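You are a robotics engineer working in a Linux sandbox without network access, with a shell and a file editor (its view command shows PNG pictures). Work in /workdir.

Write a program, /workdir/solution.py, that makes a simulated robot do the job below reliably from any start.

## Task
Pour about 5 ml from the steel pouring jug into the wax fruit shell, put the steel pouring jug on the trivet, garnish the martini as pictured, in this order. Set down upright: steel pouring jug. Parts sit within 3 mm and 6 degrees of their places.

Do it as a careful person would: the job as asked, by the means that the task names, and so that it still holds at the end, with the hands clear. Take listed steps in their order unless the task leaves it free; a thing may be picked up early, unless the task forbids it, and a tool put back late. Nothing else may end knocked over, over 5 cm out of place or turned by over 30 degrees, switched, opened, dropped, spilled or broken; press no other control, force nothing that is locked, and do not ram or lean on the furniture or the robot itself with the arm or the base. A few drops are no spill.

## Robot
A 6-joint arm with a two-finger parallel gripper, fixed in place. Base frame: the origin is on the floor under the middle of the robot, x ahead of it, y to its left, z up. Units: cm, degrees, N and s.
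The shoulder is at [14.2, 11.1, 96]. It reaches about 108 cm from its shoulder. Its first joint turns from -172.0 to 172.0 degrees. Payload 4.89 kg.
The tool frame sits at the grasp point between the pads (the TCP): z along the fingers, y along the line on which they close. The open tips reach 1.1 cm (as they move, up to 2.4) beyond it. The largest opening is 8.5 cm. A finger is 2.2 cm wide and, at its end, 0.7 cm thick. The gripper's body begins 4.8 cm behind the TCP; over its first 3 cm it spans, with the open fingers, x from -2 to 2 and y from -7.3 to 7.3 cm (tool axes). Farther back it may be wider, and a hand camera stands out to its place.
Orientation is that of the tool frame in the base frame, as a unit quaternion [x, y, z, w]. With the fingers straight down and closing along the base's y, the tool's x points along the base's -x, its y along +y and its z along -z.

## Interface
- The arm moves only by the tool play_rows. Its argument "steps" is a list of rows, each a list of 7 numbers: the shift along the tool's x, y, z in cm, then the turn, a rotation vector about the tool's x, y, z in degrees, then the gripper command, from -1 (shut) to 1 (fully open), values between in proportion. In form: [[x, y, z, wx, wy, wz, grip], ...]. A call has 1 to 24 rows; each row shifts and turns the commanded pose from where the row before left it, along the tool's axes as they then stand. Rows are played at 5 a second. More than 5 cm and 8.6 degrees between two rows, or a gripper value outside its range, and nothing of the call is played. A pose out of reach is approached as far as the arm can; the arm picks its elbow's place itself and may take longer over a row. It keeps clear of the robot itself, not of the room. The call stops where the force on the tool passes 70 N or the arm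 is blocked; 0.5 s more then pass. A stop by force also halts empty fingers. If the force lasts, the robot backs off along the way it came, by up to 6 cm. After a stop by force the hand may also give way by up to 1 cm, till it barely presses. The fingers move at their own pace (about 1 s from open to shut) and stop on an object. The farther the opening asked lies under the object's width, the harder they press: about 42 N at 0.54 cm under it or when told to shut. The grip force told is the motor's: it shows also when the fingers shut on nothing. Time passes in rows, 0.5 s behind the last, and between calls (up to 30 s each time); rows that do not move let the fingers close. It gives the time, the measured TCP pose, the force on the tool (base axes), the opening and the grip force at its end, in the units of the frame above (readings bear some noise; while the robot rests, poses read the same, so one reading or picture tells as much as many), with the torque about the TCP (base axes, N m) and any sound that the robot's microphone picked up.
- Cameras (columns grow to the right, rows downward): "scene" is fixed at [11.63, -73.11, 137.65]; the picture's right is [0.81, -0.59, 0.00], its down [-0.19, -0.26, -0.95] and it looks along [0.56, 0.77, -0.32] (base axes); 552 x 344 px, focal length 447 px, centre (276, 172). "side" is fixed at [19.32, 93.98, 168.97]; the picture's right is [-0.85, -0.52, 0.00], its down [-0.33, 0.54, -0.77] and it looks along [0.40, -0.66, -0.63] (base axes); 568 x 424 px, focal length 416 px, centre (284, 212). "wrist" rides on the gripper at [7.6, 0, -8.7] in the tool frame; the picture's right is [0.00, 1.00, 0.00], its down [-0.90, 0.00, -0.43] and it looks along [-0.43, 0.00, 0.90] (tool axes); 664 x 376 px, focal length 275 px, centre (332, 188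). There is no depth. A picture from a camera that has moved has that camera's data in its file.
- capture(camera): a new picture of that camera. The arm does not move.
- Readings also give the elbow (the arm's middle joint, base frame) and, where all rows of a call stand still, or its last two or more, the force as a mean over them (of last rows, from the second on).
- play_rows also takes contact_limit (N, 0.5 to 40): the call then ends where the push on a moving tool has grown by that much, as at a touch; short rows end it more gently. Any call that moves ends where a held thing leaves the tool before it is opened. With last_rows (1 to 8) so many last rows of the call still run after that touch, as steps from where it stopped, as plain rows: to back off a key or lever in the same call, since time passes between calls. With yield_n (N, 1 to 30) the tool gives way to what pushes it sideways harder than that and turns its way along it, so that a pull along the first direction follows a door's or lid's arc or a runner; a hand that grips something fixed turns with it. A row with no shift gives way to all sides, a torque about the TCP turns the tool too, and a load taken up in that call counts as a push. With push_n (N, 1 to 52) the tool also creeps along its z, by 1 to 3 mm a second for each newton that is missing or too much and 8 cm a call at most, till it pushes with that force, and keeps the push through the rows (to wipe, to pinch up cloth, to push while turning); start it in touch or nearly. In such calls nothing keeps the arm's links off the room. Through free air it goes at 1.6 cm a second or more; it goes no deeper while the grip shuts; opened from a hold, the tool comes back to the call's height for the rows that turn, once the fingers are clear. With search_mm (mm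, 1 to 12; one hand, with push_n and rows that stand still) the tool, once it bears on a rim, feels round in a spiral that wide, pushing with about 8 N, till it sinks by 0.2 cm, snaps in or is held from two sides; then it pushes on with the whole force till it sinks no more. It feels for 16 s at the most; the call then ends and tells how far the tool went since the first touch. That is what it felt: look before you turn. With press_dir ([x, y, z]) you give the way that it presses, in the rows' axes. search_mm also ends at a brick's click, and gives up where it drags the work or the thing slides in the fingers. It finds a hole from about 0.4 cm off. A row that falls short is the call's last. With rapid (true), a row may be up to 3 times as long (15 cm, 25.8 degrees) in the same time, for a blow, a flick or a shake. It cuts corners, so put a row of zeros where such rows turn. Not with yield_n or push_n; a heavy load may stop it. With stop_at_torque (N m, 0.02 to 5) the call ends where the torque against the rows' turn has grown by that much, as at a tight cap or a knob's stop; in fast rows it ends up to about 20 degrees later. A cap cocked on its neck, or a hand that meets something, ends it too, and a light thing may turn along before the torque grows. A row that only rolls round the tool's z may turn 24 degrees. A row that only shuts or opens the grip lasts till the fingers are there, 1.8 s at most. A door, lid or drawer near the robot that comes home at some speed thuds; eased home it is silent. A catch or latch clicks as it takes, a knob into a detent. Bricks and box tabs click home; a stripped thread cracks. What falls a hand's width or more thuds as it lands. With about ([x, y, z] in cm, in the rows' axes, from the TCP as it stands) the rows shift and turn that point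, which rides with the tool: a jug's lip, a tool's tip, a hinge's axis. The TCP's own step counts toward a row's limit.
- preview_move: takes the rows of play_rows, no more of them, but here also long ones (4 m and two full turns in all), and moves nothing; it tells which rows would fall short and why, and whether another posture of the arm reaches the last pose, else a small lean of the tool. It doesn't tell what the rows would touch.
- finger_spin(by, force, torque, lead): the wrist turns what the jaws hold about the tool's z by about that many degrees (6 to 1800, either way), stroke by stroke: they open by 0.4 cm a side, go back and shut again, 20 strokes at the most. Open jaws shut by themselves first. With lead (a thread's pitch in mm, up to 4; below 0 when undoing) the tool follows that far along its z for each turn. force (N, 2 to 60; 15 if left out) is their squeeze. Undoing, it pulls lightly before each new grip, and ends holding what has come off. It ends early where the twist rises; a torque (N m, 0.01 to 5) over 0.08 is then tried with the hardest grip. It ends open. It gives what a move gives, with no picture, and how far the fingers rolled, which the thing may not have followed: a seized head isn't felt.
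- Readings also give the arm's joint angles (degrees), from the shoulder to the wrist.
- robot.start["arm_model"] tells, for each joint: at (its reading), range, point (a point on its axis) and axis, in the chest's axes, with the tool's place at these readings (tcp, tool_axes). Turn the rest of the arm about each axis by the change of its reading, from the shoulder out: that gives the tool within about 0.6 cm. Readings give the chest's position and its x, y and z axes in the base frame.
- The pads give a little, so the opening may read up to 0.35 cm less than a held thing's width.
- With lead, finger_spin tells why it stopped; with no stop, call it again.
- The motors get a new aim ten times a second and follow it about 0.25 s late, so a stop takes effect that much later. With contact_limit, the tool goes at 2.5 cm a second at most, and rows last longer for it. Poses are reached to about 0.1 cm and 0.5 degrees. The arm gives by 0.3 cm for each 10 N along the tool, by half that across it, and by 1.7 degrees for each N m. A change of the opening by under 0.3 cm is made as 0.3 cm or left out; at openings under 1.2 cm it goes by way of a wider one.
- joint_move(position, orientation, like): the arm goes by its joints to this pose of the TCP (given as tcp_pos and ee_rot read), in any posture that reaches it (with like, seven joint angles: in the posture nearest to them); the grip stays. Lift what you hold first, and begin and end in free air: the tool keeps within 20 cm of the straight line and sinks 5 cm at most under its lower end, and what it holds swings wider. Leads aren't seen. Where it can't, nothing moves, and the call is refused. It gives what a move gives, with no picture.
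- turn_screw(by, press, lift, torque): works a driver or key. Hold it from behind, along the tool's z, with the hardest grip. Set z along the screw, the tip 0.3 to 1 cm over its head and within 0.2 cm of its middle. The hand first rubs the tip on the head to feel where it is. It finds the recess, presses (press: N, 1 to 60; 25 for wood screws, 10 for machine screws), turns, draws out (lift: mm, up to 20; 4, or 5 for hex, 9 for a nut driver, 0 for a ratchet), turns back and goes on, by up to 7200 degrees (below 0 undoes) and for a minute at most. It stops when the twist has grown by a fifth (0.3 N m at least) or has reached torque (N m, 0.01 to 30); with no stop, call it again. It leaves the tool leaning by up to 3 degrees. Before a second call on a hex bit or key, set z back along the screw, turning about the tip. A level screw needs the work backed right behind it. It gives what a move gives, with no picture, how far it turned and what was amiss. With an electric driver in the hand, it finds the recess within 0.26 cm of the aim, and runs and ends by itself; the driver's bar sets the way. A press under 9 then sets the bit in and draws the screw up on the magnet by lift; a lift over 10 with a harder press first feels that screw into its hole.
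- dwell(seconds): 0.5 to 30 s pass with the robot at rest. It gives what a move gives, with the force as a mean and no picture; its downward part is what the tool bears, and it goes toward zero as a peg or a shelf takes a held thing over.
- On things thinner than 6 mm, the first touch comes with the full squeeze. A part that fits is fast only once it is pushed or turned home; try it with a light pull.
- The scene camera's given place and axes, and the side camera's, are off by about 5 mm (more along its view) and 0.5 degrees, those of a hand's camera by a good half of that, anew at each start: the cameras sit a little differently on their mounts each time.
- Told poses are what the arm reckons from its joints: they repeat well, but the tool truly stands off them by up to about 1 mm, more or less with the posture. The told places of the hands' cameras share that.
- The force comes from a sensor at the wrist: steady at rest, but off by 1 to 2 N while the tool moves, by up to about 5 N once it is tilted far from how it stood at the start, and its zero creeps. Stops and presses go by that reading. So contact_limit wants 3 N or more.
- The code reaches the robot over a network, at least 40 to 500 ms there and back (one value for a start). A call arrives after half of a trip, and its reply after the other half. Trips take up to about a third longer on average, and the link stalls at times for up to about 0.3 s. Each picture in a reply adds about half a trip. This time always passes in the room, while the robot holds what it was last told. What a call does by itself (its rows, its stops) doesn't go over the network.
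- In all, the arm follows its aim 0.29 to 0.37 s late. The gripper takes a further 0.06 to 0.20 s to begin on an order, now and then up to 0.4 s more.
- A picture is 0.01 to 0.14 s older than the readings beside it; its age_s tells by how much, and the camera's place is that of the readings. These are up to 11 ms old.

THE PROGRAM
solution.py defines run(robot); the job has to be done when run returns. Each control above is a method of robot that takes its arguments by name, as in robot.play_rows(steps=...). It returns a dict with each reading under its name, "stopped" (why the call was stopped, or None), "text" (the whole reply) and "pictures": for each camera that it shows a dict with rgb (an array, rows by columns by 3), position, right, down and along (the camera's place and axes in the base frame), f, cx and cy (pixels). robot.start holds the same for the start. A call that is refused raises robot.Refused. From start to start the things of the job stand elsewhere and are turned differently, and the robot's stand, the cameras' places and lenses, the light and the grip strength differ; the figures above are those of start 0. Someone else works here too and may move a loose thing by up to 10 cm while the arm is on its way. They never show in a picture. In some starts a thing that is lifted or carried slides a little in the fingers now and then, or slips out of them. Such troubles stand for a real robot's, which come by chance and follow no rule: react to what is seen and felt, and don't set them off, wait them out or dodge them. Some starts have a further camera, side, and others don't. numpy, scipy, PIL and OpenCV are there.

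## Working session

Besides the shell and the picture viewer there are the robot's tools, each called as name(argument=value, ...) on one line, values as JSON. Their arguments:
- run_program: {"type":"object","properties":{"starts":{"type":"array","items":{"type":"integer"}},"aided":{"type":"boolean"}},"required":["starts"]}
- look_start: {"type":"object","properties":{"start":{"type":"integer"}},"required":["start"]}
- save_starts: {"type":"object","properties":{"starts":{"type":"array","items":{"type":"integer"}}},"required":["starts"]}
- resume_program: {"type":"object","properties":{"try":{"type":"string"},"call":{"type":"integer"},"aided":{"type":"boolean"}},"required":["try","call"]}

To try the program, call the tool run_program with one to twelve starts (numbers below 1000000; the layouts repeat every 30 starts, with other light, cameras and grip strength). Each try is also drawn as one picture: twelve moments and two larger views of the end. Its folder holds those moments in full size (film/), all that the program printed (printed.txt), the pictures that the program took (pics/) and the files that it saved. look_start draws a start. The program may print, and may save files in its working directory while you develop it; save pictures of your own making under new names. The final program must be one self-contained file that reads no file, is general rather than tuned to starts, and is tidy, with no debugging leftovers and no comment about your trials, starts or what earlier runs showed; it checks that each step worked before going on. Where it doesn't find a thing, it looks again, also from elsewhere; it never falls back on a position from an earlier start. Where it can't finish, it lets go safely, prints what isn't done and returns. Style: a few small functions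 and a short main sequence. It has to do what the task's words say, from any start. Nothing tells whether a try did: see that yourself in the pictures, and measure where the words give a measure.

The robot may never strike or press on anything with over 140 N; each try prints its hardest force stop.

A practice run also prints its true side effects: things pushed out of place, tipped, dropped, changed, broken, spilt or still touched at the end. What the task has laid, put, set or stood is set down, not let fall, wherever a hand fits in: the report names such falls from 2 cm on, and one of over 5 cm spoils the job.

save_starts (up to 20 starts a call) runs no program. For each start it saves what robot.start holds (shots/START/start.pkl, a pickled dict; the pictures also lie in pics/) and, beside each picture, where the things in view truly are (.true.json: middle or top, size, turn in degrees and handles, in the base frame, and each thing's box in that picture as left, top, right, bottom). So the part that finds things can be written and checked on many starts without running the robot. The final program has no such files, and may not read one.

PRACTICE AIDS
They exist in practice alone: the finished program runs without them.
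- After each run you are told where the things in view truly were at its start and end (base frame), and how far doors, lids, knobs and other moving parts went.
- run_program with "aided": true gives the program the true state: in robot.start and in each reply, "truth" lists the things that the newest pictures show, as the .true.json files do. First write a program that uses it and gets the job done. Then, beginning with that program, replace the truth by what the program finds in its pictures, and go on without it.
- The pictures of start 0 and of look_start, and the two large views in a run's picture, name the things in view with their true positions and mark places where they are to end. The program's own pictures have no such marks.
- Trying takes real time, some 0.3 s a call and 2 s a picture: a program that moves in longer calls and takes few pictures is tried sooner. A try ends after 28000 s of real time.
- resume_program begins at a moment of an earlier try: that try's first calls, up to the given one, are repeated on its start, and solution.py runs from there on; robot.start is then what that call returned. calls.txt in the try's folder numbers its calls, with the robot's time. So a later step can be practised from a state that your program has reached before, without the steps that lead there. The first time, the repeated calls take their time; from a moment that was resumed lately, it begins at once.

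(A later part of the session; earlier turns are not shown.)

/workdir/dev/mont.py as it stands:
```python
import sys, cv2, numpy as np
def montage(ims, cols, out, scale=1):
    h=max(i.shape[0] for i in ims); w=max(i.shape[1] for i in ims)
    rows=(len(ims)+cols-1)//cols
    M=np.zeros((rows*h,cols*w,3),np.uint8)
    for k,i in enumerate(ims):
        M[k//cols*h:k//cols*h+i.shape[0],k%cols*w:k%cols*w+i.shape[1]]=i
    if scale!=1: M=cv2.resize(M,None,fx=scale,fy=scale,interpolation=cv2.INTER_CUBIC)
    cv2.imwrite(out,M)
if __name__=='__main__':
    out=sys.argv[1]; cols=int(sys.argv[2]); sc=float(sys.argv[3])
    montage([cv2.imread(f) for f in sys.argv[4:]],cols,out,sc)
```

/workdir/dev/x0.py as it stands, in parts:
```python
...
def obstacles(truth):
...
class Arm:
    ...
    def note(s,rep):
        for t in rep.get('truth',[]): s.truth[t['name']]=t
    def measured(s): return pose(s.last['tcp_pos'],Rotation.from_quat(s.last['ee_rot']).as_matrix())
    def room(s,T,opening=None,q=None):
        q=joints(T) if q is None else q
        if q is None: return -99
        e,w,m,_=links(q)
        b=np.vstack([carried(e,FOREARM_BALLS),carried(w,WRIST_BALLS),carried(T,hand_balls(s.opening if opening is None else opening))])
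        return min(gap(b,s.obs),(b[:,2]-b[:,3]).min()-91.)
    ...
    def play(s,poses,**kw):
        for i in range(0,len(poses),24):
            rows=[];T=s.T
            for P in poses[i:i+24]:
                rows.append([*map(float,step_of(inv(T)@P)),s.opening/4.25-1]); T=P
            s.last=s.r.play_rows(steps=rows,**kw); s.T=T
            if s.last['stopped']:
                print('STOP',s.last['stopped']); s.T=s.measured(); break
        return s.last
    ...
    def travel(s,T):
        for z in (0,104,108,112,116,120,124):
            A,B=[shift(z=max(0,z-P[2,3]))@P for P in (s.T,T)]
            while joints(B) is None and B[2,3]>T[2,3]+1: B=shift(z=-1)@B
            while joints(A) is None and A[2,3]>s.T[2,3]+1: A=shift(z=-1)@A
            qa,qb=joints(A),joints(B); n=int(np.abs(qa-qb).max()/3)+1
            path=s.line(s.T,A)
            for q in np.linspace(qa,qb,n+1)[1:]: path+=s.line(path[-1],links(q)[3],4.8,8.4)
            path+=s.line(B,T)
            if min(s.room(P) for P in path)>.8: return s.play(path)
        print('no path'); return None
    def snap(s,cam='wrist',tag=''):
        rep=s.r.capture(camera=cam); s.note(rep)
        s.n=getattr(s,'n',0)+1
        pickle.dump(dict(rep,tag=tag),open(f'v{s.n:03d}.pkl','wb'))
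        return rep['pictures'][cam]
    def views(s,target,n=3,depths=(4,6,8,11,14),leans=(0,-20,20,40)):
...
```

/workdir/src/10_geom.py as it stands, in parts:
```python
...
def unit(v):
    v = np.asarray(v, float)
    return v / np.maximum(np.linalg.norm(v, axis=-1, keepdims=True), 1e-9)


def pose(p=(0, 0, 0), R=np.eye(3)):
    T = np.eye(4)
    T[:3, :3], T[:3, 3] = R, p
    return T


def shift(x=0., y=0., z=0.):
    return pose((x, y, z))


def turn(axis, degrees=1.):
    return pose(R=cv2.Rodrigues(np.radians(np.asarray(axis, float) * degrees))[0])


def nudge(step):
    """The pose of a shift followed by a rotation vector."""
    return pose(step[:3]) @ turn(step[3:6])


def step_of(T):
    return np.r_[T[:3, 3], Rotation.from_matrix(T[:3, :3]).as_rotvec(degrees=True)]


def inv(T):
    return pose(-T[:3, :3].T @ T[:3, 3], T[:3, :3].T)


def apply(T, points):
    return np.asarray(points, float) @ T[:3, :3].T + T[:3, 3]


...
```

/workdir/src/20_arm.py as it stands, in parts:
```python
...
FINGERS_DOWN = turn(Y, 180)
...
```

run_program(starts=[4,5,11,26], aided=true)

```text
start 4: the program crashed; ended at 13 s after 6 calls; force stops 0; side effects: none; picture: runs/006_start4/film.png
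truly, at the start (base frame, cm): steel pouring jug middle [43.7, -19.9, 97.8], turned 19.0 degrees; wax fruit shell middle [47.8, -2.0, 91.1], turned -84.0 degrees; trivet top [66.5, -34.5, 91.8], turned -90.0 degrees; serving board middle [44.9, 17.3, 90.9], turned 22.0 degrees; martini candle middle [53.2, 72.4, 94.2], turned -3.0 degrees; shot glass candle middle [41.1, 30.2, 92.0], turned -4.0 degrees; wax cream swirl middle [47.7, 38.1, 92.4], turned -3.0 degrees; name sign middle [37.3, 42.6, 92.4], turned -92.0 degrees; wax jasmine blossom middle [40.2, 61.6, 91.5], turned -126.0 degrees; wax lime slice middle [39.4, 58.0, 92.4], turned -92.0 degrees; striped wax straw middle [54.3, 40.0, 94.2], turned -92.0 degrees
truly, at the end (base frame, cm): steel pouring jug middle [43.7, -19.9, 97.8], turned 19.0 degrees; wax fruit shell middle [47.8, -2.0, 91.1], turned -84.0 degrees; trivet top [66.5, -34.5, 91.8], turned -90.0 degrees; serving board middle [44.9, 17.3, 90.9], turned 22.0 degrees; martini candle middle [53.2, 72.4, 94.2], turned -3.0 degrees; shot glass candle middle [41.1, 30.2, 92.0], turned -4.0 degrees; wax cream swirl middle [47.7, 38.1, 92.4], turned -3.0 degrees; name sign middle [37.3, 42.6, 92.4], turned -92.0 degrees; wax jasmine blossom middle [40.2, 61.6, 91.5], turned -126.0 degrees; wax lime slice middle [39.4, 58.0, 92.4], turned -92.0 degrees; striped wax straw middle [54.3, 40.0, 94.2], turned -92.0 degrees; garnish board middle [46.0, 48.8, 90.7], turned -92.0 degrees; martini leaflet middle [71.8, 33.0, 103.3], turned -85.0 degrees; kitchen scale tare button middle [59.4, 67.5, 91.9], slid to -0.0 (shut 0.0, open 0.2)
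truly, parts that move: kitchen scale tare button slides from 0 (shut) to 2 (open) mm: -0 at the start, -0 to -0 on the way, -0 at the end
Traceback (most recent call last):
  File "solution.py", line 219, in run
    a.obs=obstacles(a.truth)
          ~~~~~~~~~^^^^^^^^^
  File "solution.py", line 145, in obstacles
    c=np.array(t.get('centre',t.get('top')),float); s=t['size']
                                                      ~^^^^^^^^
KeyError: 'size'

start 5: the program ran to its end; ended at 168 s after 51 calls; force stops 0; side effects: none; picture: runs/006_start5/film.png
truly, at the start (base frame, cm): steel pouring jug middle [51.6, 1.4, 97.8], turned -45.0 degrees; wax fruit shell middle [49.6, 14.8, 91.1], turned -90.0 degrees; trivet top [71.5, -19.5, 91.8], turned -90.0 degrees; serving board middle [52.9, 35.0, 90.9], turned -103.0 degrees; martini candle middle [62.2, 75.2, 99.9], turned -81.0 degrees; shot glass candle middle [47.9, 52.5, 95.6], turned 171.0 degrees; wax cream swirl middle [48.5, 65.9, 92.4], turned 101.0 degrees; name sign middle [42.5, 57.5, 92.4], turned -90.0 degrees; wax jasmine blossom middle [38.7, 68.9, 92.0], turned 41.0 degrees; wax lime slice middle [44.0, 73.0, 92.4], turned -90.0 degrees; striped wax straw middle [59.5, 55.5, 94.2], turned -90.0 degrees
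truly, at the end (base frame, cm): steel pouring jug middle [51.6, 1.4, 97.8], turned -45.0 degrees; wax fruit shell middle [49.6, 14.8, 91.1], turned -90.0 degrees; trivet top [71.5, -19.5, 91.8], turned -90.0 degrees; serving board middle [52.9, 35.0, 90.9], turned -103.0 degrees; martini candle middle [62.2, 75.2, 99.9], turned -81.0 degrees; shot glass candle middle [47.9, 52.5, 95.6], turned 171.0 degrees; wax cream swirl middle [56.6, 69.3, 92.4], turned 91.0 degrees; name sign middle [42.5, 57.5, 92.4], turned -90.0 degrees; wax jasmine blossom middle [38.7, 68.9, 92.0], turned 41.0 degrees; wax lime slice middle [44.0, 73.0, 92.4], turned -90.0 degrees; striped wax straw middle [59.5, 55.5, 94.2], turned -90.0 degrees; kitchen scale tare button middle [64.4, 82.5, 91.9], slid to -0.0 (shut 0.0, open 0.2); garnish board middle [51.0, 64.0, 90.7], turned -90.0 degrees; kitchen scale middle [73.0, 88.0, 90.9], turned -90.0 degrees; yellow wax cube middle [81.2, 102.4, 91.3], turned -86.0 degrees; martini leaflet middle [77.6, 40.7, 103.3], turned -94.0 degrees
truly, parts that move: kitchen scale tare button slides from 0 (shut) to 2 (open) mm: -0 at the start, -0 to -0 on the way, -0 at the end
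{'name': 'wax cream swirl', 'centre': [48.5, 65.9, 92.4], 'size': [3.2, 3.2, 2.0], 'yaw': 101.0, 'tilt': 0, 'foot_top_z': [91.4, 93.4]}
{'name': 'wax jasmine blossom', 'centre': [38.7, 68.9, 92.0], 'size': [3.6, 3.6, 4.0], 'yaw': 41.0, 'tilt': 0, 'foot_top_z': [90.0, 94.0]}
{'name': 'shot glass candle', 'centre': [47.9, 52.5, 95.6], 'size': [4.3, 4.3, 8.4], 'yaw': 171.0, 'tilt': 0, 'foot_top_z': [91.4, 99.8]}
{'name': 'martini candle', 'centre': [62.2, 75.2, 99.9], 'size': [9.7, 9.6, 17.1], 'yaw': -81.0, 'tilt': 0, 'foot_top_z': [91.4, 108.5]}

start 11: the program ran to its end; ended at 137 s after 41 calls; force stops 0; side effects: none; picture: runs/006_start11/film.png
truly, at the start (base frame, cm): steel pouring jug middle [64.1, -9.1, 97.8], turned 63.0 degrees; wax fruit shell middle [62.4, 6.4, 91.1], turned -80.0 degrees; trivet top [81.5, -29.5, 91.8], turned -90.0 degrees; serving board middle [59.0, 25.3, 90.9], turned 24.0 degrees; martini candle middle [63.0, 63.7, 99.9], turned 87.0 degrees; shot glass candle middle [63.5, 49.7, 95.6], turned 165.0 degrees; wax cream swirl middle [54.3, 42.3, 91.8], turned -26.0 degrees; name sign middle [51.6, 49.0, 92.4], turned -92.0 degrees; wax jasmine blossom middle [52.0, 58.0, 92.3], turned -92.0 degrees; wax lime slice middle [53.7, 64.4, 92.4], turned -92.0 degrees; striped wax straw middle [68.5, 46.3, 94.2], turned -92.0 degrees
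truly, at the end (base frame, cm): steel pouring jug middle [64.1, -9.1, 97.8], turned 63.0 degrees; wax fruit shell middle [62.4, 6.4, 91.1], turned -80.0 degrees; trivet top [81.5, -29.5, 91.8], turned -90.0 degrees; serving board middle [59.0, 25.3, 90.9], turned 24.0 degrees; martini candle middle [63.0, 63.7, 99.9], turned 87.0 degrees; shot glass candle middle [63.5, 49.7, 95.6], turned 165.0 degrees; wax cream swirl middle [54.3, 42.3, 91.8], turned -26.0 degrees; name sign middle [51.6, 49.0, 92.4], turned -92.0 degrees; wax jasmine blossom middle [52.0, 58.0, 92.3], turned -92.0 degrees; wax lime slice middle [53.7, 64.4, 92.4], turned -92.0 degrees; striped wax straw middle [68.5, 46.3, 94.2], turned -92.0 degrees; garnish board middle [60.4, 55.2, 90.7], turned -92.0 degrees; kitchen scale tare button middle [74.4, 72.5, 91.9], slid to -0.0 (shut 0.0, open 0.2); kitchen scale middle [83.0, 78.0, 90.9], turned -90.0 degrees; martini leaflet middle [86.5, 35.4, 103.3], turned -85.0 degrees
truly, parts that move: kitchen scale tare button slides from 0 (shut) to 2 (open) mm: -0 at the start, -0 to -0 on the way, -0 at the end
{'name': 'wax cream swirl', 'centre': [54.3, 42.3, 91.8], 'size': [3.2, 3.2, 2.0], 'yaw': -26.0, 'tilt': 39, 'foot_top_z': [89.6, 93.9]}
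{'name': 'wax jasmine blossom', 'centre': [52.0, 58.0, 92.3], 'size': [3.6, 3.6, 4.0], 'yaw': -92.0, 'tilt': 0, 'foot_top_z': [90.3, 94.3]}
no path
{'name': 'shot glass candle', 'centre': [63.5, 49.7, 95.6], 'size': [4.3, 4.3, 8.4], 'yaw': 165.0, 'tilt': 0, 'foot_top_z': [91.4, 99.8]}
{'name': 'martini candle', 'centre': [63.0, 63.7, 99.9], 'size': [9.7, 9.6, 17.1], 'yaw': 87.0, 'tilt': 0, 'foot_top_z': [91.4, 108.5]}
no path

start 26: the program ran to its end; ended at 196 s after 52 calls; force stops 0; side effects: none; picture: runs/006_start26/film.png
truly, at the start (base frame, cm): steel pouring jug middle [57.5, -8.7, 97.8], turned -12.0 degrees; wax fruit shell middle [54.7, 5.5, 91.1], turned -95.0 degrees; trivet top [76.5, -29.5, 91.8], turned -90.0 degrees; serving board middle [55.0, 22.8, 90.9], turned -75.0 degrees; martini candle middle [60.5, 63.6, 99.9], turned 73.0 degrees; shot glass candle middle [65.2, 35.7, 92.0], turned -179.0 degrees; wax cream swirl middle [50.5, 40.6, 91.7], turned -119.0 degrees; name sign middle [47.5, 47.5, 92.4], turned -90.0 degrees; wax jasmine blossom middle [41.7, 63.8, 91.0], turned 70.0 degrees; wax lime slice middle [49.0, 63.0, 92.4], turned -90.0 degrees; striped wax straw middle [64.5, 45.5, 94.2], turned -90.0 degrees
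truly, at the end (base frame, cm): steel pouring jug middle [57.5, -8.7, 97.8], turned -12.0 degrees; wax fruit shell middle [54.7, 5.5, 91.1], turned -95.0 degrees; trivet top [76.5, -29.5, 91.8], turned -90.0 degrees; serving board middle [55.0, 22.8, 90.9], turned -75.0 degrees; martini candle middle [60.5, 63.6, 99.9], turned 73.0 degrees; shot glass candle middle [65.2, 35.7, 92.0], turned -179.0 degrees; wax cream swirl middle [50.5, 40.6, 91.7], turned -119.0 degrees; name sign middle [47.5, 47.5, 92.4], turned -90.0 degrees; wax jasmine blossom middle [41.7, 63.8, 91.0], turned 70.0 degrees; wax lime slice middle [49.0, 63.0, 92.4], turned -90.0 degrees; striped wax straw middle [64.5, 45.5, 94.2], turned -90.0 degrees; garnish board middle [56.0, 54.0, 90.7], turned -90.0 degrees; kitchen scale tare button middle [69.4, 72.5, 91.9], slid to -0.0 (shut 0.0, open 0.2); kitchen scale middle [78.0, 78.0, 90.9], turned -90.0 degrees; martini leaflet middle [83.2, 37.2, 103.3], turned -89.0 degrees
truly, parts that move: kitchen scale tare button slides from 0 (shut) to 2 (open) mm: -0 at the start, -0 to -0 on the way, -0 at the end
{'name': 'wax cream swirl', 'centre': [50.5, 40.6, 91.7], 'size': [3.2, 3.2, 2.0], 'yaw': -119.0, 'tilt': 33, 'foot_top_z': [89.7, 93.7]}
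{'name': 'wax jasmine blossom', 'centre': [41.7, 63.8, 91.0], 'size': [3.6, 3.6, 4.0], 'yaw': 70.0, 'tilt': 65, 'foot_top_z': [88.1, 93.8]}
{'name': 'shot glass candle', 'centre': [65.2, 35.7, 92.0], 'size': [4.3, 4.3, 8.4], 'yaw': -179.0, 'tilt': 86, 'foot_top_z': [89.3, 94.7]}
{'name': 'martini candle', 'centre': [60.5, 63.6, 99.9], 'size': [9.7, 9.6, 17.1], 'yaw': 73.0, 'tilt': 0, 'foot_top_z': [91.4, 108.5]}
```

```bash
cd /workdir; ls runs runs/006*
```

```text
runs:
003_start2
004_start24
005_start24
006_start11
006_start26
006_start4
006_start5

runs/006_start11:
calls.txt
film
film.png
pics
printed.txt
solution.py
v001.pkl
v002.pkl
v003.pkl
v004.pkl
v005.pkl
v006.pkl
v007.pkl
v008.pkl
v009.pkl
v010.pkl
v011.pkl
v012.pkl
v013.pkl

runs/006_start26:
calls.txt
film
film.png
pics
printed.txt
solution.py
v001.pkl
v002.pkl
v003.pkl
v004.pkl
v005.pkl
v006.pkl
v007.pkl
v008.pkl
v009.pkl
v010.pkl
v011.pkl
v012.pkl
v013.pkl
v014.pkl
v015.pkl

runs/006_start4:
calls.txt
film
film.png
pics
printed.txt
solution.py
v001.pkl
v002.pkl
v003.pkl

runs/006_start5:
calls.txt
film
film.png
pics
printed.txt
solution.py
v001.pkl
v002.pkl
v003.pkl
v004.pkl
v005.pkl
v006.pkl
v007.pkl
v008.pkl
v009.pkl
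v010.pkl
v011.pkl
v012.pkl
v013.pkl
v014.pkl
v015.pkl
```

```bash
cd /workdir; cat > dev/crops.py <<'E'
import sys,pickle,glob; sys.path.insert(0,'dev')
import numpy as np,cv2
from mont import montage
def proj(c,P):
    d=np.asarray(P,float)-c['position']; z=d@c['along']; return np.array([c['cx']+c['f']*(d@c['right'])/z,c['cy']+c['f']*(d@c['down'])/z]),z
def crop(c,P,half=3.2,out=320):
    u,z=proj(c,P); k=out/2/(half*c['f']/z)
    M=np.array([[-k,0,out/2+k*u[0]],[0,-k,out/2+k*u[1]]])
    return cv2.warpAffine(c['rgb'][...,::-1].copy(),M,(out,out),flags=cv2.INTER_CUBIC)
if __name__=='__main__':
    ims=[]
    for d in sys.argv[1:]:
        for f in sorted(glob.glob(f'runs/{d}/v*.pkl')):
            r=pickle.load(open(f,'rb'))
            t={t['name']:t for t in r['truth']}.get(r['tag'])
            if t and 'martini' not in r['tag']:
                im=crop(r['pictures']['wrist'],t['centre'],3.2 if 'wax' in r['tag'] else 6); cv2.putText(im,f"{d[4:]} {f[-7:-4]} t{t['tilt']}",(3,15),0,.5,(0,255,255)); ims.append(im)
    montage(ims,6,'dev/m.png')
E
python3 dev/crops.py 006_start5 006_start11 006_start26
```

```text
(no output)
```

View /workdir/dev/m.png

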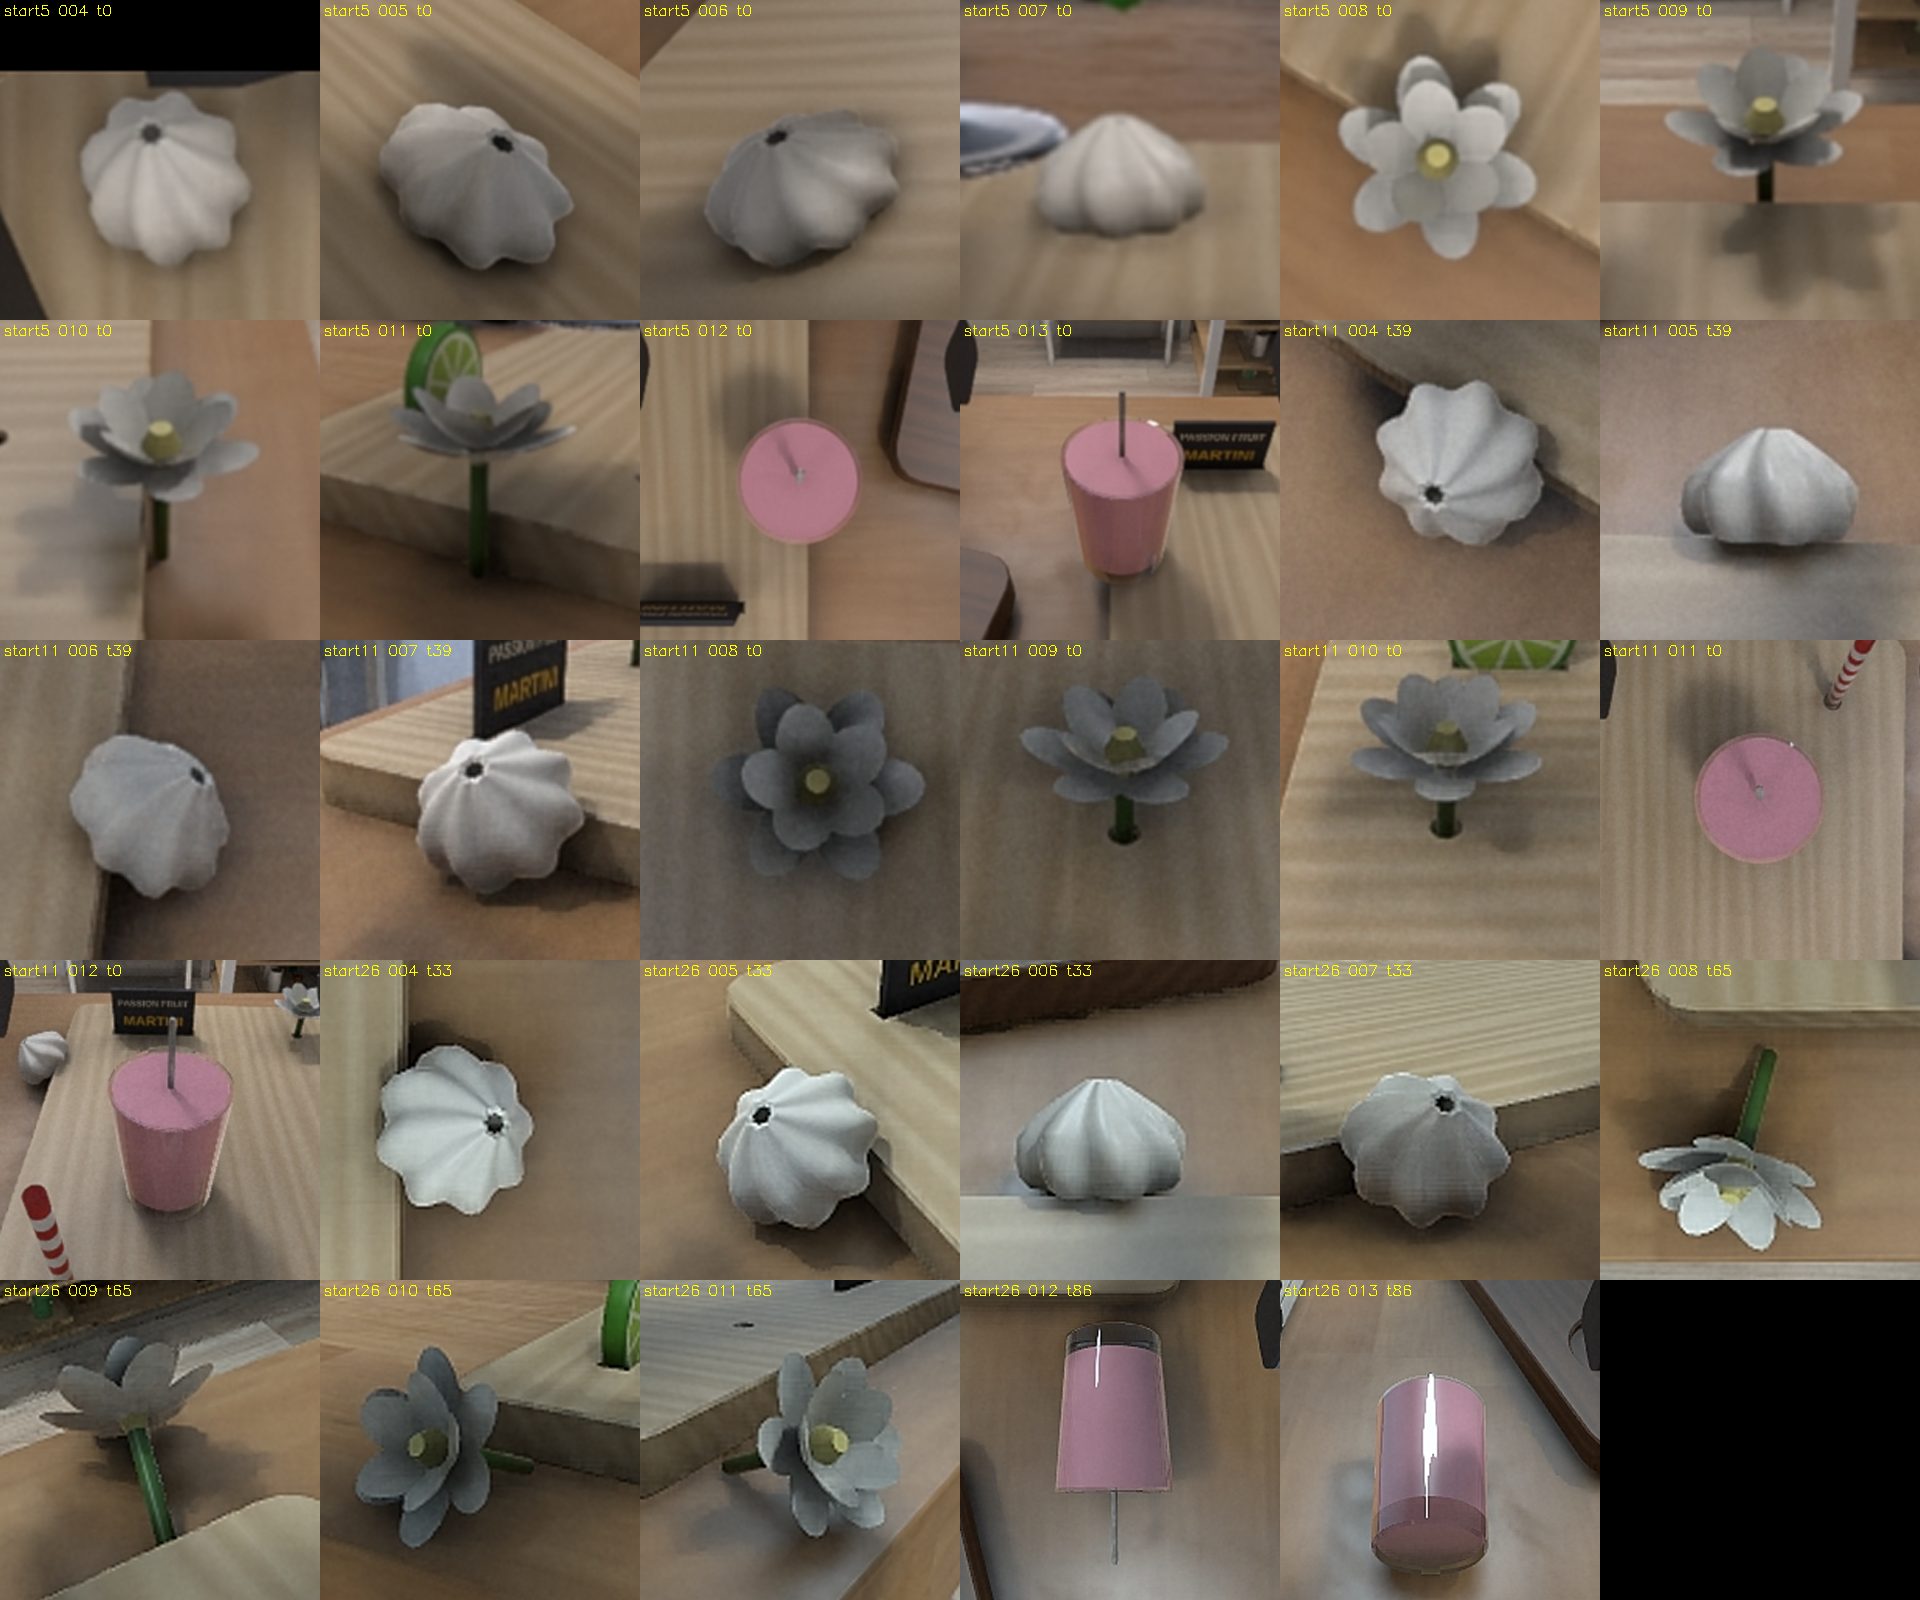

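```bash
cd /workdir; cat > dev/ba.py <<'E'
import sys,pickle,glob,time
exec(open('src/10_geom.py').read()); exec(open('src/20_arm.py').read())
np.set_printoptions(precision=3,suppress=True,linewidth=200)
def load(d):
    V=[]
    for f in sorted(glob.glob(f'runs/{d}/v*.pkl')):
        r=pickle.load(open(f,'rb')); c=r['pictures']['wrist']
        R=np.array([c['right'],c['down'],c['along']]).T; u,_,vt=np.linalg.svd(R)
        V.append(dict(C=pose(c['position'],u@vt),rgb=c['rgb'],r=r,T=pose(r['tcp_pos'],Rotation.from_quat(r['ee_rot']).as_matrix())))
    return V
def feats(v):
    g=cv2.cvtColor(v['rgb'],cv2.COLOR_RGB2GRAY)
    k,d=cv2.SIFT_create(1500,contrastThreshold=.01,enable_precise_upscale=True).detectAndCompute(g,None)
    u=np.array([p.pt for p in k]); return np.c_[(u+.5-[332,188])/275,np.ones(len(u))],d
def resid(x,M):
    D=nudge(x); out=[]
    for A,B,a,b in M:
        A=A@D;B=B@D; ra=unit(a@A[:3,:3].T); rb=unit(b@B[:3,:3].T); t=B[:3,3]-A[:3,3]
        na=np.cross(t,ra); nb=np.cross(t,rb)
        out.append(275*np.sum(na*rb,1)/np.sqrt((na**2).sum(1)+(nb**2).sum(1)))
    return np.concatenate(out)
def ba(V):
    F=[feats(v) for v in V]; M=[]
    for i,j in itertools.combinations(range(len(V)),2):
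        m=[(p.queryIdx,p.trainIdx) for p,q in cv2.BFMatcher().knnMatch(F[i][1],F[j][1],k=2) if p.distance<.75*q.distance]
        if not m: continue
        m=np.array(m); a,b=F[i][0][m[:,0]],F[j][0][m[:,1]]
        ok=(np.linalg.norm(a-b,axis=1)>.03); e=resid(np.zeros(6),[(V[i]['C'],V[j]['C'],a,b)]); ok&=abs(e)<12
        if ok.sum()>5: M.append((V[i]['C'],V[j]['C'],a[ok],b[ok]))
    x=np.zeros(6)
    for s in (3,1,.4): 
        r=optimize.least_squares(lambda x:np.r_[resid(x,M),x*.3],x,loss='cauchy',f_scale=s); x=r.x
    e=resid(x,M); print(len(M),len(e),'x',x,'med',np.median(abs(e)),'sd',np.sqrt(np.diag(np.linalg.inv(r.jac.T@r.jac)))*.3)
    return x
if __name__=='__main__':
  for d in sys.argv[1:]:
    V=load(d); print(d,step_of(inv(V[0]['T'])@V[0]['C']))
    x=ba(V); ba(V[::2]); ba(V[1::2]); ba(V[:3])
E
time python3 dev/ba.py 006_start5 006_start11 006_start26
```

```text
Traceback (most recent call last):
  File "/workdir/dev/ba.py", line 37, in <module>
    V=load(d); print(d,step_of(inv(V[0]['T'])@V[0]['C']))
  File "/workdir/dev/ba.py", line 9, in load
    V.append(dict(C=pose(c['position'],u@vt),rgb=c['rgb'],r=r,T=pose(r['tcp_pos'],Rotation.from_quat(r['ee_rot']).as_matrix())))
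                                                                     ~^^^^^^^^^^^
KeyError: 'tcp_pos'

real	0m1.387s
user	0m0.879s
sys	0m0.188s
```

```bash
cd /workdir; python3 - <<'E'
import pickle
r=pickle.load(open('runs/006_start5/v001.pkl','rb')); print({k:v for k,v in r.items() if k not in('pictures','truth')}); print({k:v for k,v in r['pictures']['wrist'].items() if k!='rgb'})
import numpy as np
from scipy.spatial.transform import Rotation
o=[]
for s in range(30):
    st=pickle.load(open(f'shots/{s}/start.pkl','rb')); c=st['pictures']['wrist']; R=Rotation.from_quat(st['ee_rot']).as_matrix()
    o.append(np.r_[R.T@(c['position']-st['tcp_pos']),R.T@c['along'],R.T@c['right']])
o=np.array(o);print(o.mean(0).round(4),o.std(0).round(4))
E
sed -i "s/,T=pose(r\['tcp_pos'\].*as_matrix())))/))/; s/print(d,step_of(inv(V\[0\]\['T'\])@V\[0\]\['C'\]))/print(d)/" dev/ba.py; time python3 dev/ba.py 006_start5 006_start11 006_start26
```

```text
{'stopped': None, 'text': 'taken', 'taken': '', 'tag': 'survey'}
{'position': array([ 37.28, -19.97, 133.69]), 'right': array([0.0028, 1.    , 0.0013]), 'down': array([ 0.9023, -0.0031,  0.4311]), 'along': array([ 0.4311, -0.    , -0.9023]), 'f': 275.0, 'cx': 332.0, 'cy': 188.0, 'age_s': 0.02}
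[ 7.6272e+00  1.1000e-03 -8.6426e+00 -4.3010e-01  1.0000e-04  9.0280e-01
 -1.0000e-04  1.0000e+00 -2.0000e-04] [0.0587 0.048  0.0122 0.0009 0.0008 0.0004 0.0009 0.     0.0008]
006_start5
61 1299 x [ 0.044  0.068  0.002 -0.021 -0.238 -0.36 ] med 0.5044048032771237 sd [0.006 0.013 0.013 0.023 0.014 0.013]
13 465 x [ 0.016  0.363 -0.158  0.131 -0.232 -0.382] med 0.22108954294306934 sd [0.015 0.078 0.049 0.055 0.031 0.028]
16 319 x [-0.015 -0.013 -0.252 -0.212 -0.126 -0.397] med 0.9023189789799316 sd [0.036 0.054 0.093 0.097 0.062 0.036]
3 170 x [ 0.018  0.005 -0.028  1.01  -0.219 -0.473] med 0.16507654108075598 sd [1.    1.    1.001 1.036 0.076 0.034]
006_start11
28 472 x [ 0.166 -0.103  0.532 -0.094 -0.121 -0.234] med 0.4283969139459595 sd [0.013 0.021 0.023 0.047 0.026 0.018]
6 106 x [-0.004 -0.775  0.542 -0.06  -0.182 -0.275] med 0.19232248771087102 sd [1.    0.094 0.034 0.053 0.056 0.034]
6 50 x [-0.059 -0.877 -0.01  -2.347  0.125 -1.409] med 3.0307657968039847 sd [0.032 0.048 0.075 0.081 0.066 0.1  ]
3 165 x [ 0.009 -0.004 -0.007 -0.784 -0.093 -0.19 ] med 0.15187117247369092 sd [1.    1.    1.    0.972 0.081 0.04 ]
006_start26
38 609 x [-0.315  0.172  0.122  0.079 -0.22   0.053] med 0.3773685773766186 sd [0.012 0.018 0.019 0.029 0.022 0.016]
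8 116 x [-0.907  0.519 -0.271  0.712 -0.273 -0.018] med 0.1760232359659466 sd [0.053 0.146 0.071 0.114 0.058 0.032]
10 104 x [-0.278  0.155 -0.355 -0.227 -0.227  0.095] med 1.7145101657057276 sd [0.028 0.025 0.053 0.082 0.053 0.091]
3 203 x [-0.008  0.005 -0.006  0.239 -0.257  0.021] med 0.11534343837002471 sd [1.    1.    1.    0.772 0.07  0.034]
real	0m19.998s
user	0m30.738s
sys	0m1.168s
```

```bash
cd /workdir; python3 - <<'E'
s=open('dev/x0.py').read()
s=s.replace("s=t['size']","s=t.get('size')").replace("c=np.array(t.get('centre',t.get('top')),float)","c=np.array(t.get('centre',t.get('top',[0,0,0])),float)")
s=s.replace("dict(rep,tag=tag)","dict(rep,tag=tag,last={k:v for k,v in s.last.items() if k not in('pictures','truth')},cmd=s.T,all=s.truth)")
s=s.replace("            if min(s.room(P) for P in path)>.8: return s.play(path)","            if all(s.room(P)>.8 for P in path): return s.play(path+[T])")
s=s.replace("for z in (0,104,108,112,116,120,124)","for z in (0,106,112,118,124)")
s=s.replace("            if s.last['stopped']:","            s.note(s.last)\n            if s.last['stopped']:")
open('dev/x0.py','w').write(s)
E
cat > dev/e1.py <<'E'
def run(robot):
    a=Arm(robot)
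    for p in ([45,-20,125],[45,15,125],[42,45,125]):
        a.travel(pose(p)@FINGERS_DOWN); a.snap(tag='survey')
    a.obs=obstacles(a.truth)
    def err(): return step_of(inv(a.T)@a.measured())
    c=a.truth['serving board']['centre']
    for az,lean,d in [(0,0,10),(90,0,10),(165,0,10),(-90,0,10),(-45,25,9),(45,-15,12)]:
        T=pose(c)@turn(Z,az)@FINGERS_DOWN@turn(Y,-lean)@shift(-1,0,-d)
        if a.room(T)>1 and a.travel(T):
            e=[err()]; robot.dwell(seconds=.5); a.last=robot.dwell(seconds=.5); e.append(err()); a.play([a.T]); e.append(err()); a.play([a.T]); e.append(err())
            print(*e); a.snap(tag='serving board')
    for n,dz in [('steel pouring jug',4),('wax fruit shell',0),('martini candle',7),('martini candle',-3),('shot glass candle',0),('wax cream swirl',0),('wax jasmine blossom',0),('name sign',0),('wax lime slice',0),('striped wax straw',0)]:
        t=a.truth[n]
        for T in a.views(np.add(t['centre'],[0,0,dz]),4 if 'jug' in n else 3,depths=(14,18) if 'jug' in n else (4,6,8,11,14),leans=(0,-20,20,40,-45,-65)):
            if a.travel(T): a.snap(tag=n)
E
cat src/10_geom.py src/20_arm.py dev/x0.py dev/e1.py > solution.py
```

```text
(no output)
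```

run_program(starts=[24,19], aided=true)

```text
start 24: the program ran to its end; ended at 459 s after 153 calls; force stops 0; side effects: none; picture: runs/007_start24/film.png
truly, at the start (base frame, cm): steel pouring jug middle [52.4, -21.6, 97.8], turned -9.0 degrees; wax fruit shell middle [52.4, -8.6, 91.1], turned -108.0 degrees; trivet top [71.5, -39.5, 91.8], turned -90.0 degrees; serving board middle [47.9, 15.4, 90.9], turned 112.0 degrees; martini candle middle [55.4, 44.9, 99.9], turned 81.0 degrees; shot glass candle middle [46.8, 35.4, 95.6], turned 99.0 degrees; wax cream swirl middle [44.5, 57.4, 91.7], turned 116.0 degrees; name sign middle [42.5, 37.5, 92.4], turned -90.0 degrees; wax jasmine blossom middle [37.1, 41.1, 91.0], turned -88.0 degrees; wax lime slice middle [44.0, 53.0, 92.4], turned -90.0 degrees; striped wax straw middle [59.5, 35.5, 94.2], turned -90.0 degrees; martini leaflet middle [74.6, 21.8, 103.3], turned -91.0 degrees; waxy teaspoon middle [72.1, -7.5, 90.7], turned -1.0 degrees
truly, at the end (base frame, cm): steel pouring jug middle [52.4, -21.6, 97.8], turned -9.0 degrees; wax fruit shell middle [52.4, -8.6, 91.1], turned -108.0 degrees; trivet top [71.5, -39.5, 91.8], turned -90.0 degrees; serving board middle [47.9, 15.4, 90.9], turned 112.0 degrees; martini candle middle [55.4, 44.9, 99.9], turned 81.0 degrees; shot glass candle middle [46.8, 35.4, 95.6], turned 99.0 degrees; wax cream swirl middle [44.5, 57.4, 91.7], turned 116.0 degrees; name sign middle [42.5, 37.5, 92.4], turned -90.0 degrees; wax jasmine blossom middle [37.1, 41.1, 91.0], turned -88.0 degrees; wax lime slice middle [44.0, 53.0, 92.4], turned -90.0 degrees; striped wax straw middle [59.5, 35.5, 94.2], turned -90.0 degrees;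 garnish board middle [51.0, 44.0, 90.7], turned -90.0 degrees; martini leaflet middle [74.6, 21.8, 103.3], turned -91.0 degrees; kitchen scale tare button middle [64.4, 62.5, 91.9], slid to -0.0 (shut 0.0, open 0.2); cocktail glass candle middle [95.6, 33.3, 100.3], turned -90.0 degrees; kitchen scale middle [73.0, 68.0, 90.9], turned -90.0 degrees
truly, parts that move: kitchen scale tare button slides from 0 (shut) to 2 (open) mm: -0 at the start, -0 to -0 on the way, -0 at the end; hot plate dial turns from 0 (shut) to 240 (open) degrees: 0 at the start, 0 to 0 on the way, 0 at the end
[ 0.04 -0.04  0.03  0.    0.    0.  ] [ 0.04 -0.03  0.03  0.    0.    0.  ] [ 0.04 -0.03  0.03  0.    0.    0.  ] [ 0.04 -0.03  0.03  0.    0.    0.  ]
[-0.03  0.01  0.01 -0.16  0.    0.08] [-0.03  0.01  0.01 -0.16  0.    0.08] [-0.03  0.01  0.01 -0.16  0.    0.08] [-0.03  0.01  0.01 -0.16  0.    0.08]
[-0.01 -0.01  0.04 -0.01 -0.11 -0.05] [-0.01 -0.01  0.04 -0.01 -0.11 -0.05] [-0.01 -0.01  0.04 -0.01 -0.11 -0.05] [-0.01 -0.01  0.04 -0.01 -0.11 -0.05]
[-0.09  0.03 -0.01  0.24 -0.08  0.32] [-0.09  0.03 -0.01  0.24 -0.08  0.32] [-0.09  0.03 -0.01  0.08 -0.08  0.32] [-0.09  0.03 -0.01  0.24 -0.08  0.32]
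[-0.12 -0.06  0.06 -0.13 -0.18  0.22] [-0.12 -0.06  0.06 -0.13 -0.18  0.22] [-0.12 -0.06  0.06 -0.13 -0.18  0.22] [-0.12 -0.06  0.06 -0.13 -0.18  0.22]
[ 0.06 -0.15  0.02 -0.04 -0.22  0.08] [ 0.06 -0.15  0.02 -0.04 -0.22  0.08] [ 0.06 -0.15  0.02 -0.04 -0.22  0.08] [ 0.06 -0.15  0.02 -0.04 -0.22  0.08]
no path
no path
no path

start 19: the program ran to its end; ended at 422 s after 146 calls; force stops 0; side effects: none; picture: runs/007_start19/film.png
truly, at the start (base frame, cm): steel pouring jug middle [58.2, -7.5, 97.8], turned -166.0 degrees; wax fruit shell middle [55.1, 7.9, 91.1], turned -71.0 degrees; trivet top [76.5, -29.5, 91.8], turned -90.0 degrees; serving board middle [52.5, 25.3, 90.9], turned 173.0 degrees; martini candle middle [61.0, 55.3, 99.9], turned -81.0 degrees; shot glass candle middle [54.2, 44.3, 95.6], turned 45.0 degrees; wax cream swirl middle [50.6, 59.9, 92.4], turned 176.0 degrees; name sign middle [45.3, 48.4, 92.4], turned -93.0 degrees; wax jasmine blossom middle [45.7, 57.4, 92.3], turned -93.0 degrees; wax lime slice middle [47.6, 63.8, 92.4], turned -93.0 degrees; striped wax straw middle [62.2, 45.6, 94.2], turned -93.0 degrees
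truly, at the end (base frame, cm): steel pouring jug middle [58.2, -7.5, 97.8], turned -166.0 degrees; wax fruit shell middle [55.1, 7.9, 91.1], turned -71.0 degrees; trivet top [76.5, -29.5, 91.8], turned -90.0 degrees; serving board middle [52.5, 25.3, 90.9], turned 173.0 degrees; martini candle middle [61.0, 55.3, 99.9], turned -81.0 degrees; shot glass candle middle [54.2, 44.3, 95.6], turned 45.0 degrees; wax cream swirl middle [50.6, 59.9, 92.4], turned 176.0 degrees; name sign middle [45.3, 48.4, 92.4], turned -93.0 degrees; wax jasmine blossom middle [45.7, 57.4, 92.3], turned -93.0 degrees; wax lime slice middle [47.6, 63.8, 92.4], turned -93.0 degrees; striped wax straw middle [62.2, 45.6, 94.2], turned -93.0 degrees; garnish board middle [54.1, 54.5, 90.7], turned -93.0 degrees; martini leaflet middle [80.0, 41.2, 103.3], turned -91.0 degrees; kitchen scale tare button middle [69.4, 72.5, 91.9], slid to -0.0 (shut 0.0, open 0.2)
truly, parts that move: kitchen scale tare button slides from 0 (shut) to 2 (open) mm: -0 at the start, -0 to -0 on the way, -0 at the end
[ 0.07 -0.02  0.01  0.   -0.11  0.  ] [ 0.07 -0.01  0.01  0.    0.    0.  ] [ 0.07 -0.01  0.01  0.    0.    0.  ] [ 0.07 -0.01  0.01  0.    0.    0.  ]
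[-0.01  0.01 -0.04 -0.08 -0.08  0.08] [-0.01  0.01 -0.04 -0.08 -0.08  0.08] [-0.01  0.01 -0.04 -0.08 -0.08  0.08] [-0.01  0.01 -0.04 -0.08 -0.08  0.08]
[-0.04  0.01 -0.02  0.24  0.08  0.06] [-0.04  0.01 -0.01  0.24  0.08  0.06] [-0.03  0.01 -0.01  0.24  0.08  0.06] [-0.04  0.01 -0.01  0.24  0.08  0.06]
[-0.05 -0.02  0.01  0.08 -0.24 -0.08] [-0.05 -0.02  0.    0.08 -0.24 -0.08] [-0.05 -0.02  0.    0.08 -0.24 -0.08] [-0.05 -0.02  0.    0.08 -0.24 -0.08]
[-0.1  -0.01  0.   -0.18  0.08  0.08] [-0.1  -0.01  0.   -0.18  0.08  0.08] [-0.1  -0.01  0.   -0.18  0.08  0.08] [-0.11  0.    0.   -0.18  0.08  0.08]
[ 0.04 -0.07 -0.05  0.28  0.18  0.19] [ 0.04 -0.07 -0.05  0.22  0.02  0.22] [ 0.04 -0.07 -0.05  0.22  0.02  0.22] [ 0.04 -0.07 -0.05  0.22  0.02  0.22]
no path
no path
no path
no path
```

```bash
cd /workdir; cat > dev/util.py <<'E'
import sys,pickle,glob,time,json,os
sys.path.insert(0,'/workdir/dev')
from mont import montage
for _f in sorted(glob.glob('/workdir/src/[12]*.py')): exec(open(_f).read())
np.set_printoptions(precision=3,suppress=True,linewidth=200)
def loadv(d,tag=None):
    V=[]
    for f in sorted(glob.glob(f'/workdir/runs/{d}/v*.pkl')):
        r=pickle.load(open(f,'rb')); c=r['pictures']['wrist']
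        if tag and r['tag']!=tag: continue
        R=np.array([c['right'],c['down'],c['along']]).T; u,_,vt=np.linalg.svd(R)
        V.append(dict(C=pose(c['position'],u@vt),rgb=c['rgb'],r=r,tag=r['tag'],truth=r.get('all')))
    return V
def prj(C,P):
    q=apply(inv(C),P); return q[...,:2]/q[...,2:]*275+[331.5,187.5]
def ortho(v,T,xr,yr,k,D=np.eye(4)):
    x,y=np.meshgrid(np.arange(*xr,1/k),np.arange(yr[1],yr[0],-1/k))
    u=prj(v['C']@D,apply(T,np.dstack([x,y,0*x]))).astype(np.float32)
    return cv2.remap(v['rgb'][...,::-1].copy(),u[...,0],u[...,1],cv2.INTER_CUBIC)
def grid(im,xr,yr,k,s=1):
    im=im.copy()
    for x in np.arange(np.ceil(xr[0]),xr[1],s):
        for y in np.arange(np.ceil(yr[0]),yr[1],s):
            cv2.circle(im,(int(round((x-xr[0])*k)),int(round((yr[1]-y)*k))),2 if x%5==0 and y%5==0 else 1,(0,0,255) if x==0 or y==0 else (0,255,0),-1)
    return im
E
python3 - <<'E'
exec(open('dev/util.py').read())
for d in ['007_start24','007_start19']:
    V=loadv(d)
    o=np.array([step_of(inv(pose(v['r']['last']['tcp_pos'],Rotation.from_quat(v['r']['last']['ee_rot']).as_matrix()))@v['C']) for v in V]); print(o.mean(0),o.std(0))
    print([v['tag'][-6:] for v in V])
V=loadv('007_start24','serving board'); t=V[0]['truth']['serving board']
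T=pose([*t['centre'][:2],91.8])@turn(Z,t['yaw'])
montage([grid(ortho(v,T,(-13,13),(-8,8),36),(-13,13),(-8,8),36) for v in V[:4]],2,'dev/m.png')
E
```

```text
[  7.614   0.002  -8.64  -19.972 -19.977  88.412] [0.065 0.056 0.032 0.07  0.072 0.051]
['survey', 'survey', 'survey', ' board', ' board', ' board', ' board', ' board', ' board', 'ng jug', 'ng jug', 'ng jug', 'ng jug', ' shell', ' shell', ' shell', 'candle', 'candle', 'candle', 'candle', 'candle', 'candle', 'candle', ' swirl', ' swirl', ' swirl', 'lossom', 'lossom', 'e sign', 'e sign', 'e sign', ' slice', ' slice', ' slice', ' straw', ' straw', ' straw']
[  7.619  -0.003  -8.646 -19.986 -19.969  88.354] [0.039 0.042 0.019 0.059 0.056 0.047]
['survey', 'survey', 'survey', ' board', ' board', ' board', ' board', ' board', ' board', 'ng jug', 'ng jug', 'ng jug', 'ng jug', ' shell', ' shell', ' shell', 'candle', 'candle', 'candle', 'candle', 'candle', 'candle', 'candle', ' swirl', ' swirl', 'lossom', 'lossom', 'lossom', 'e sign', 'e sign', ' slice', ' slice', ' slice', ' straw', ' straw', ' straw']
```

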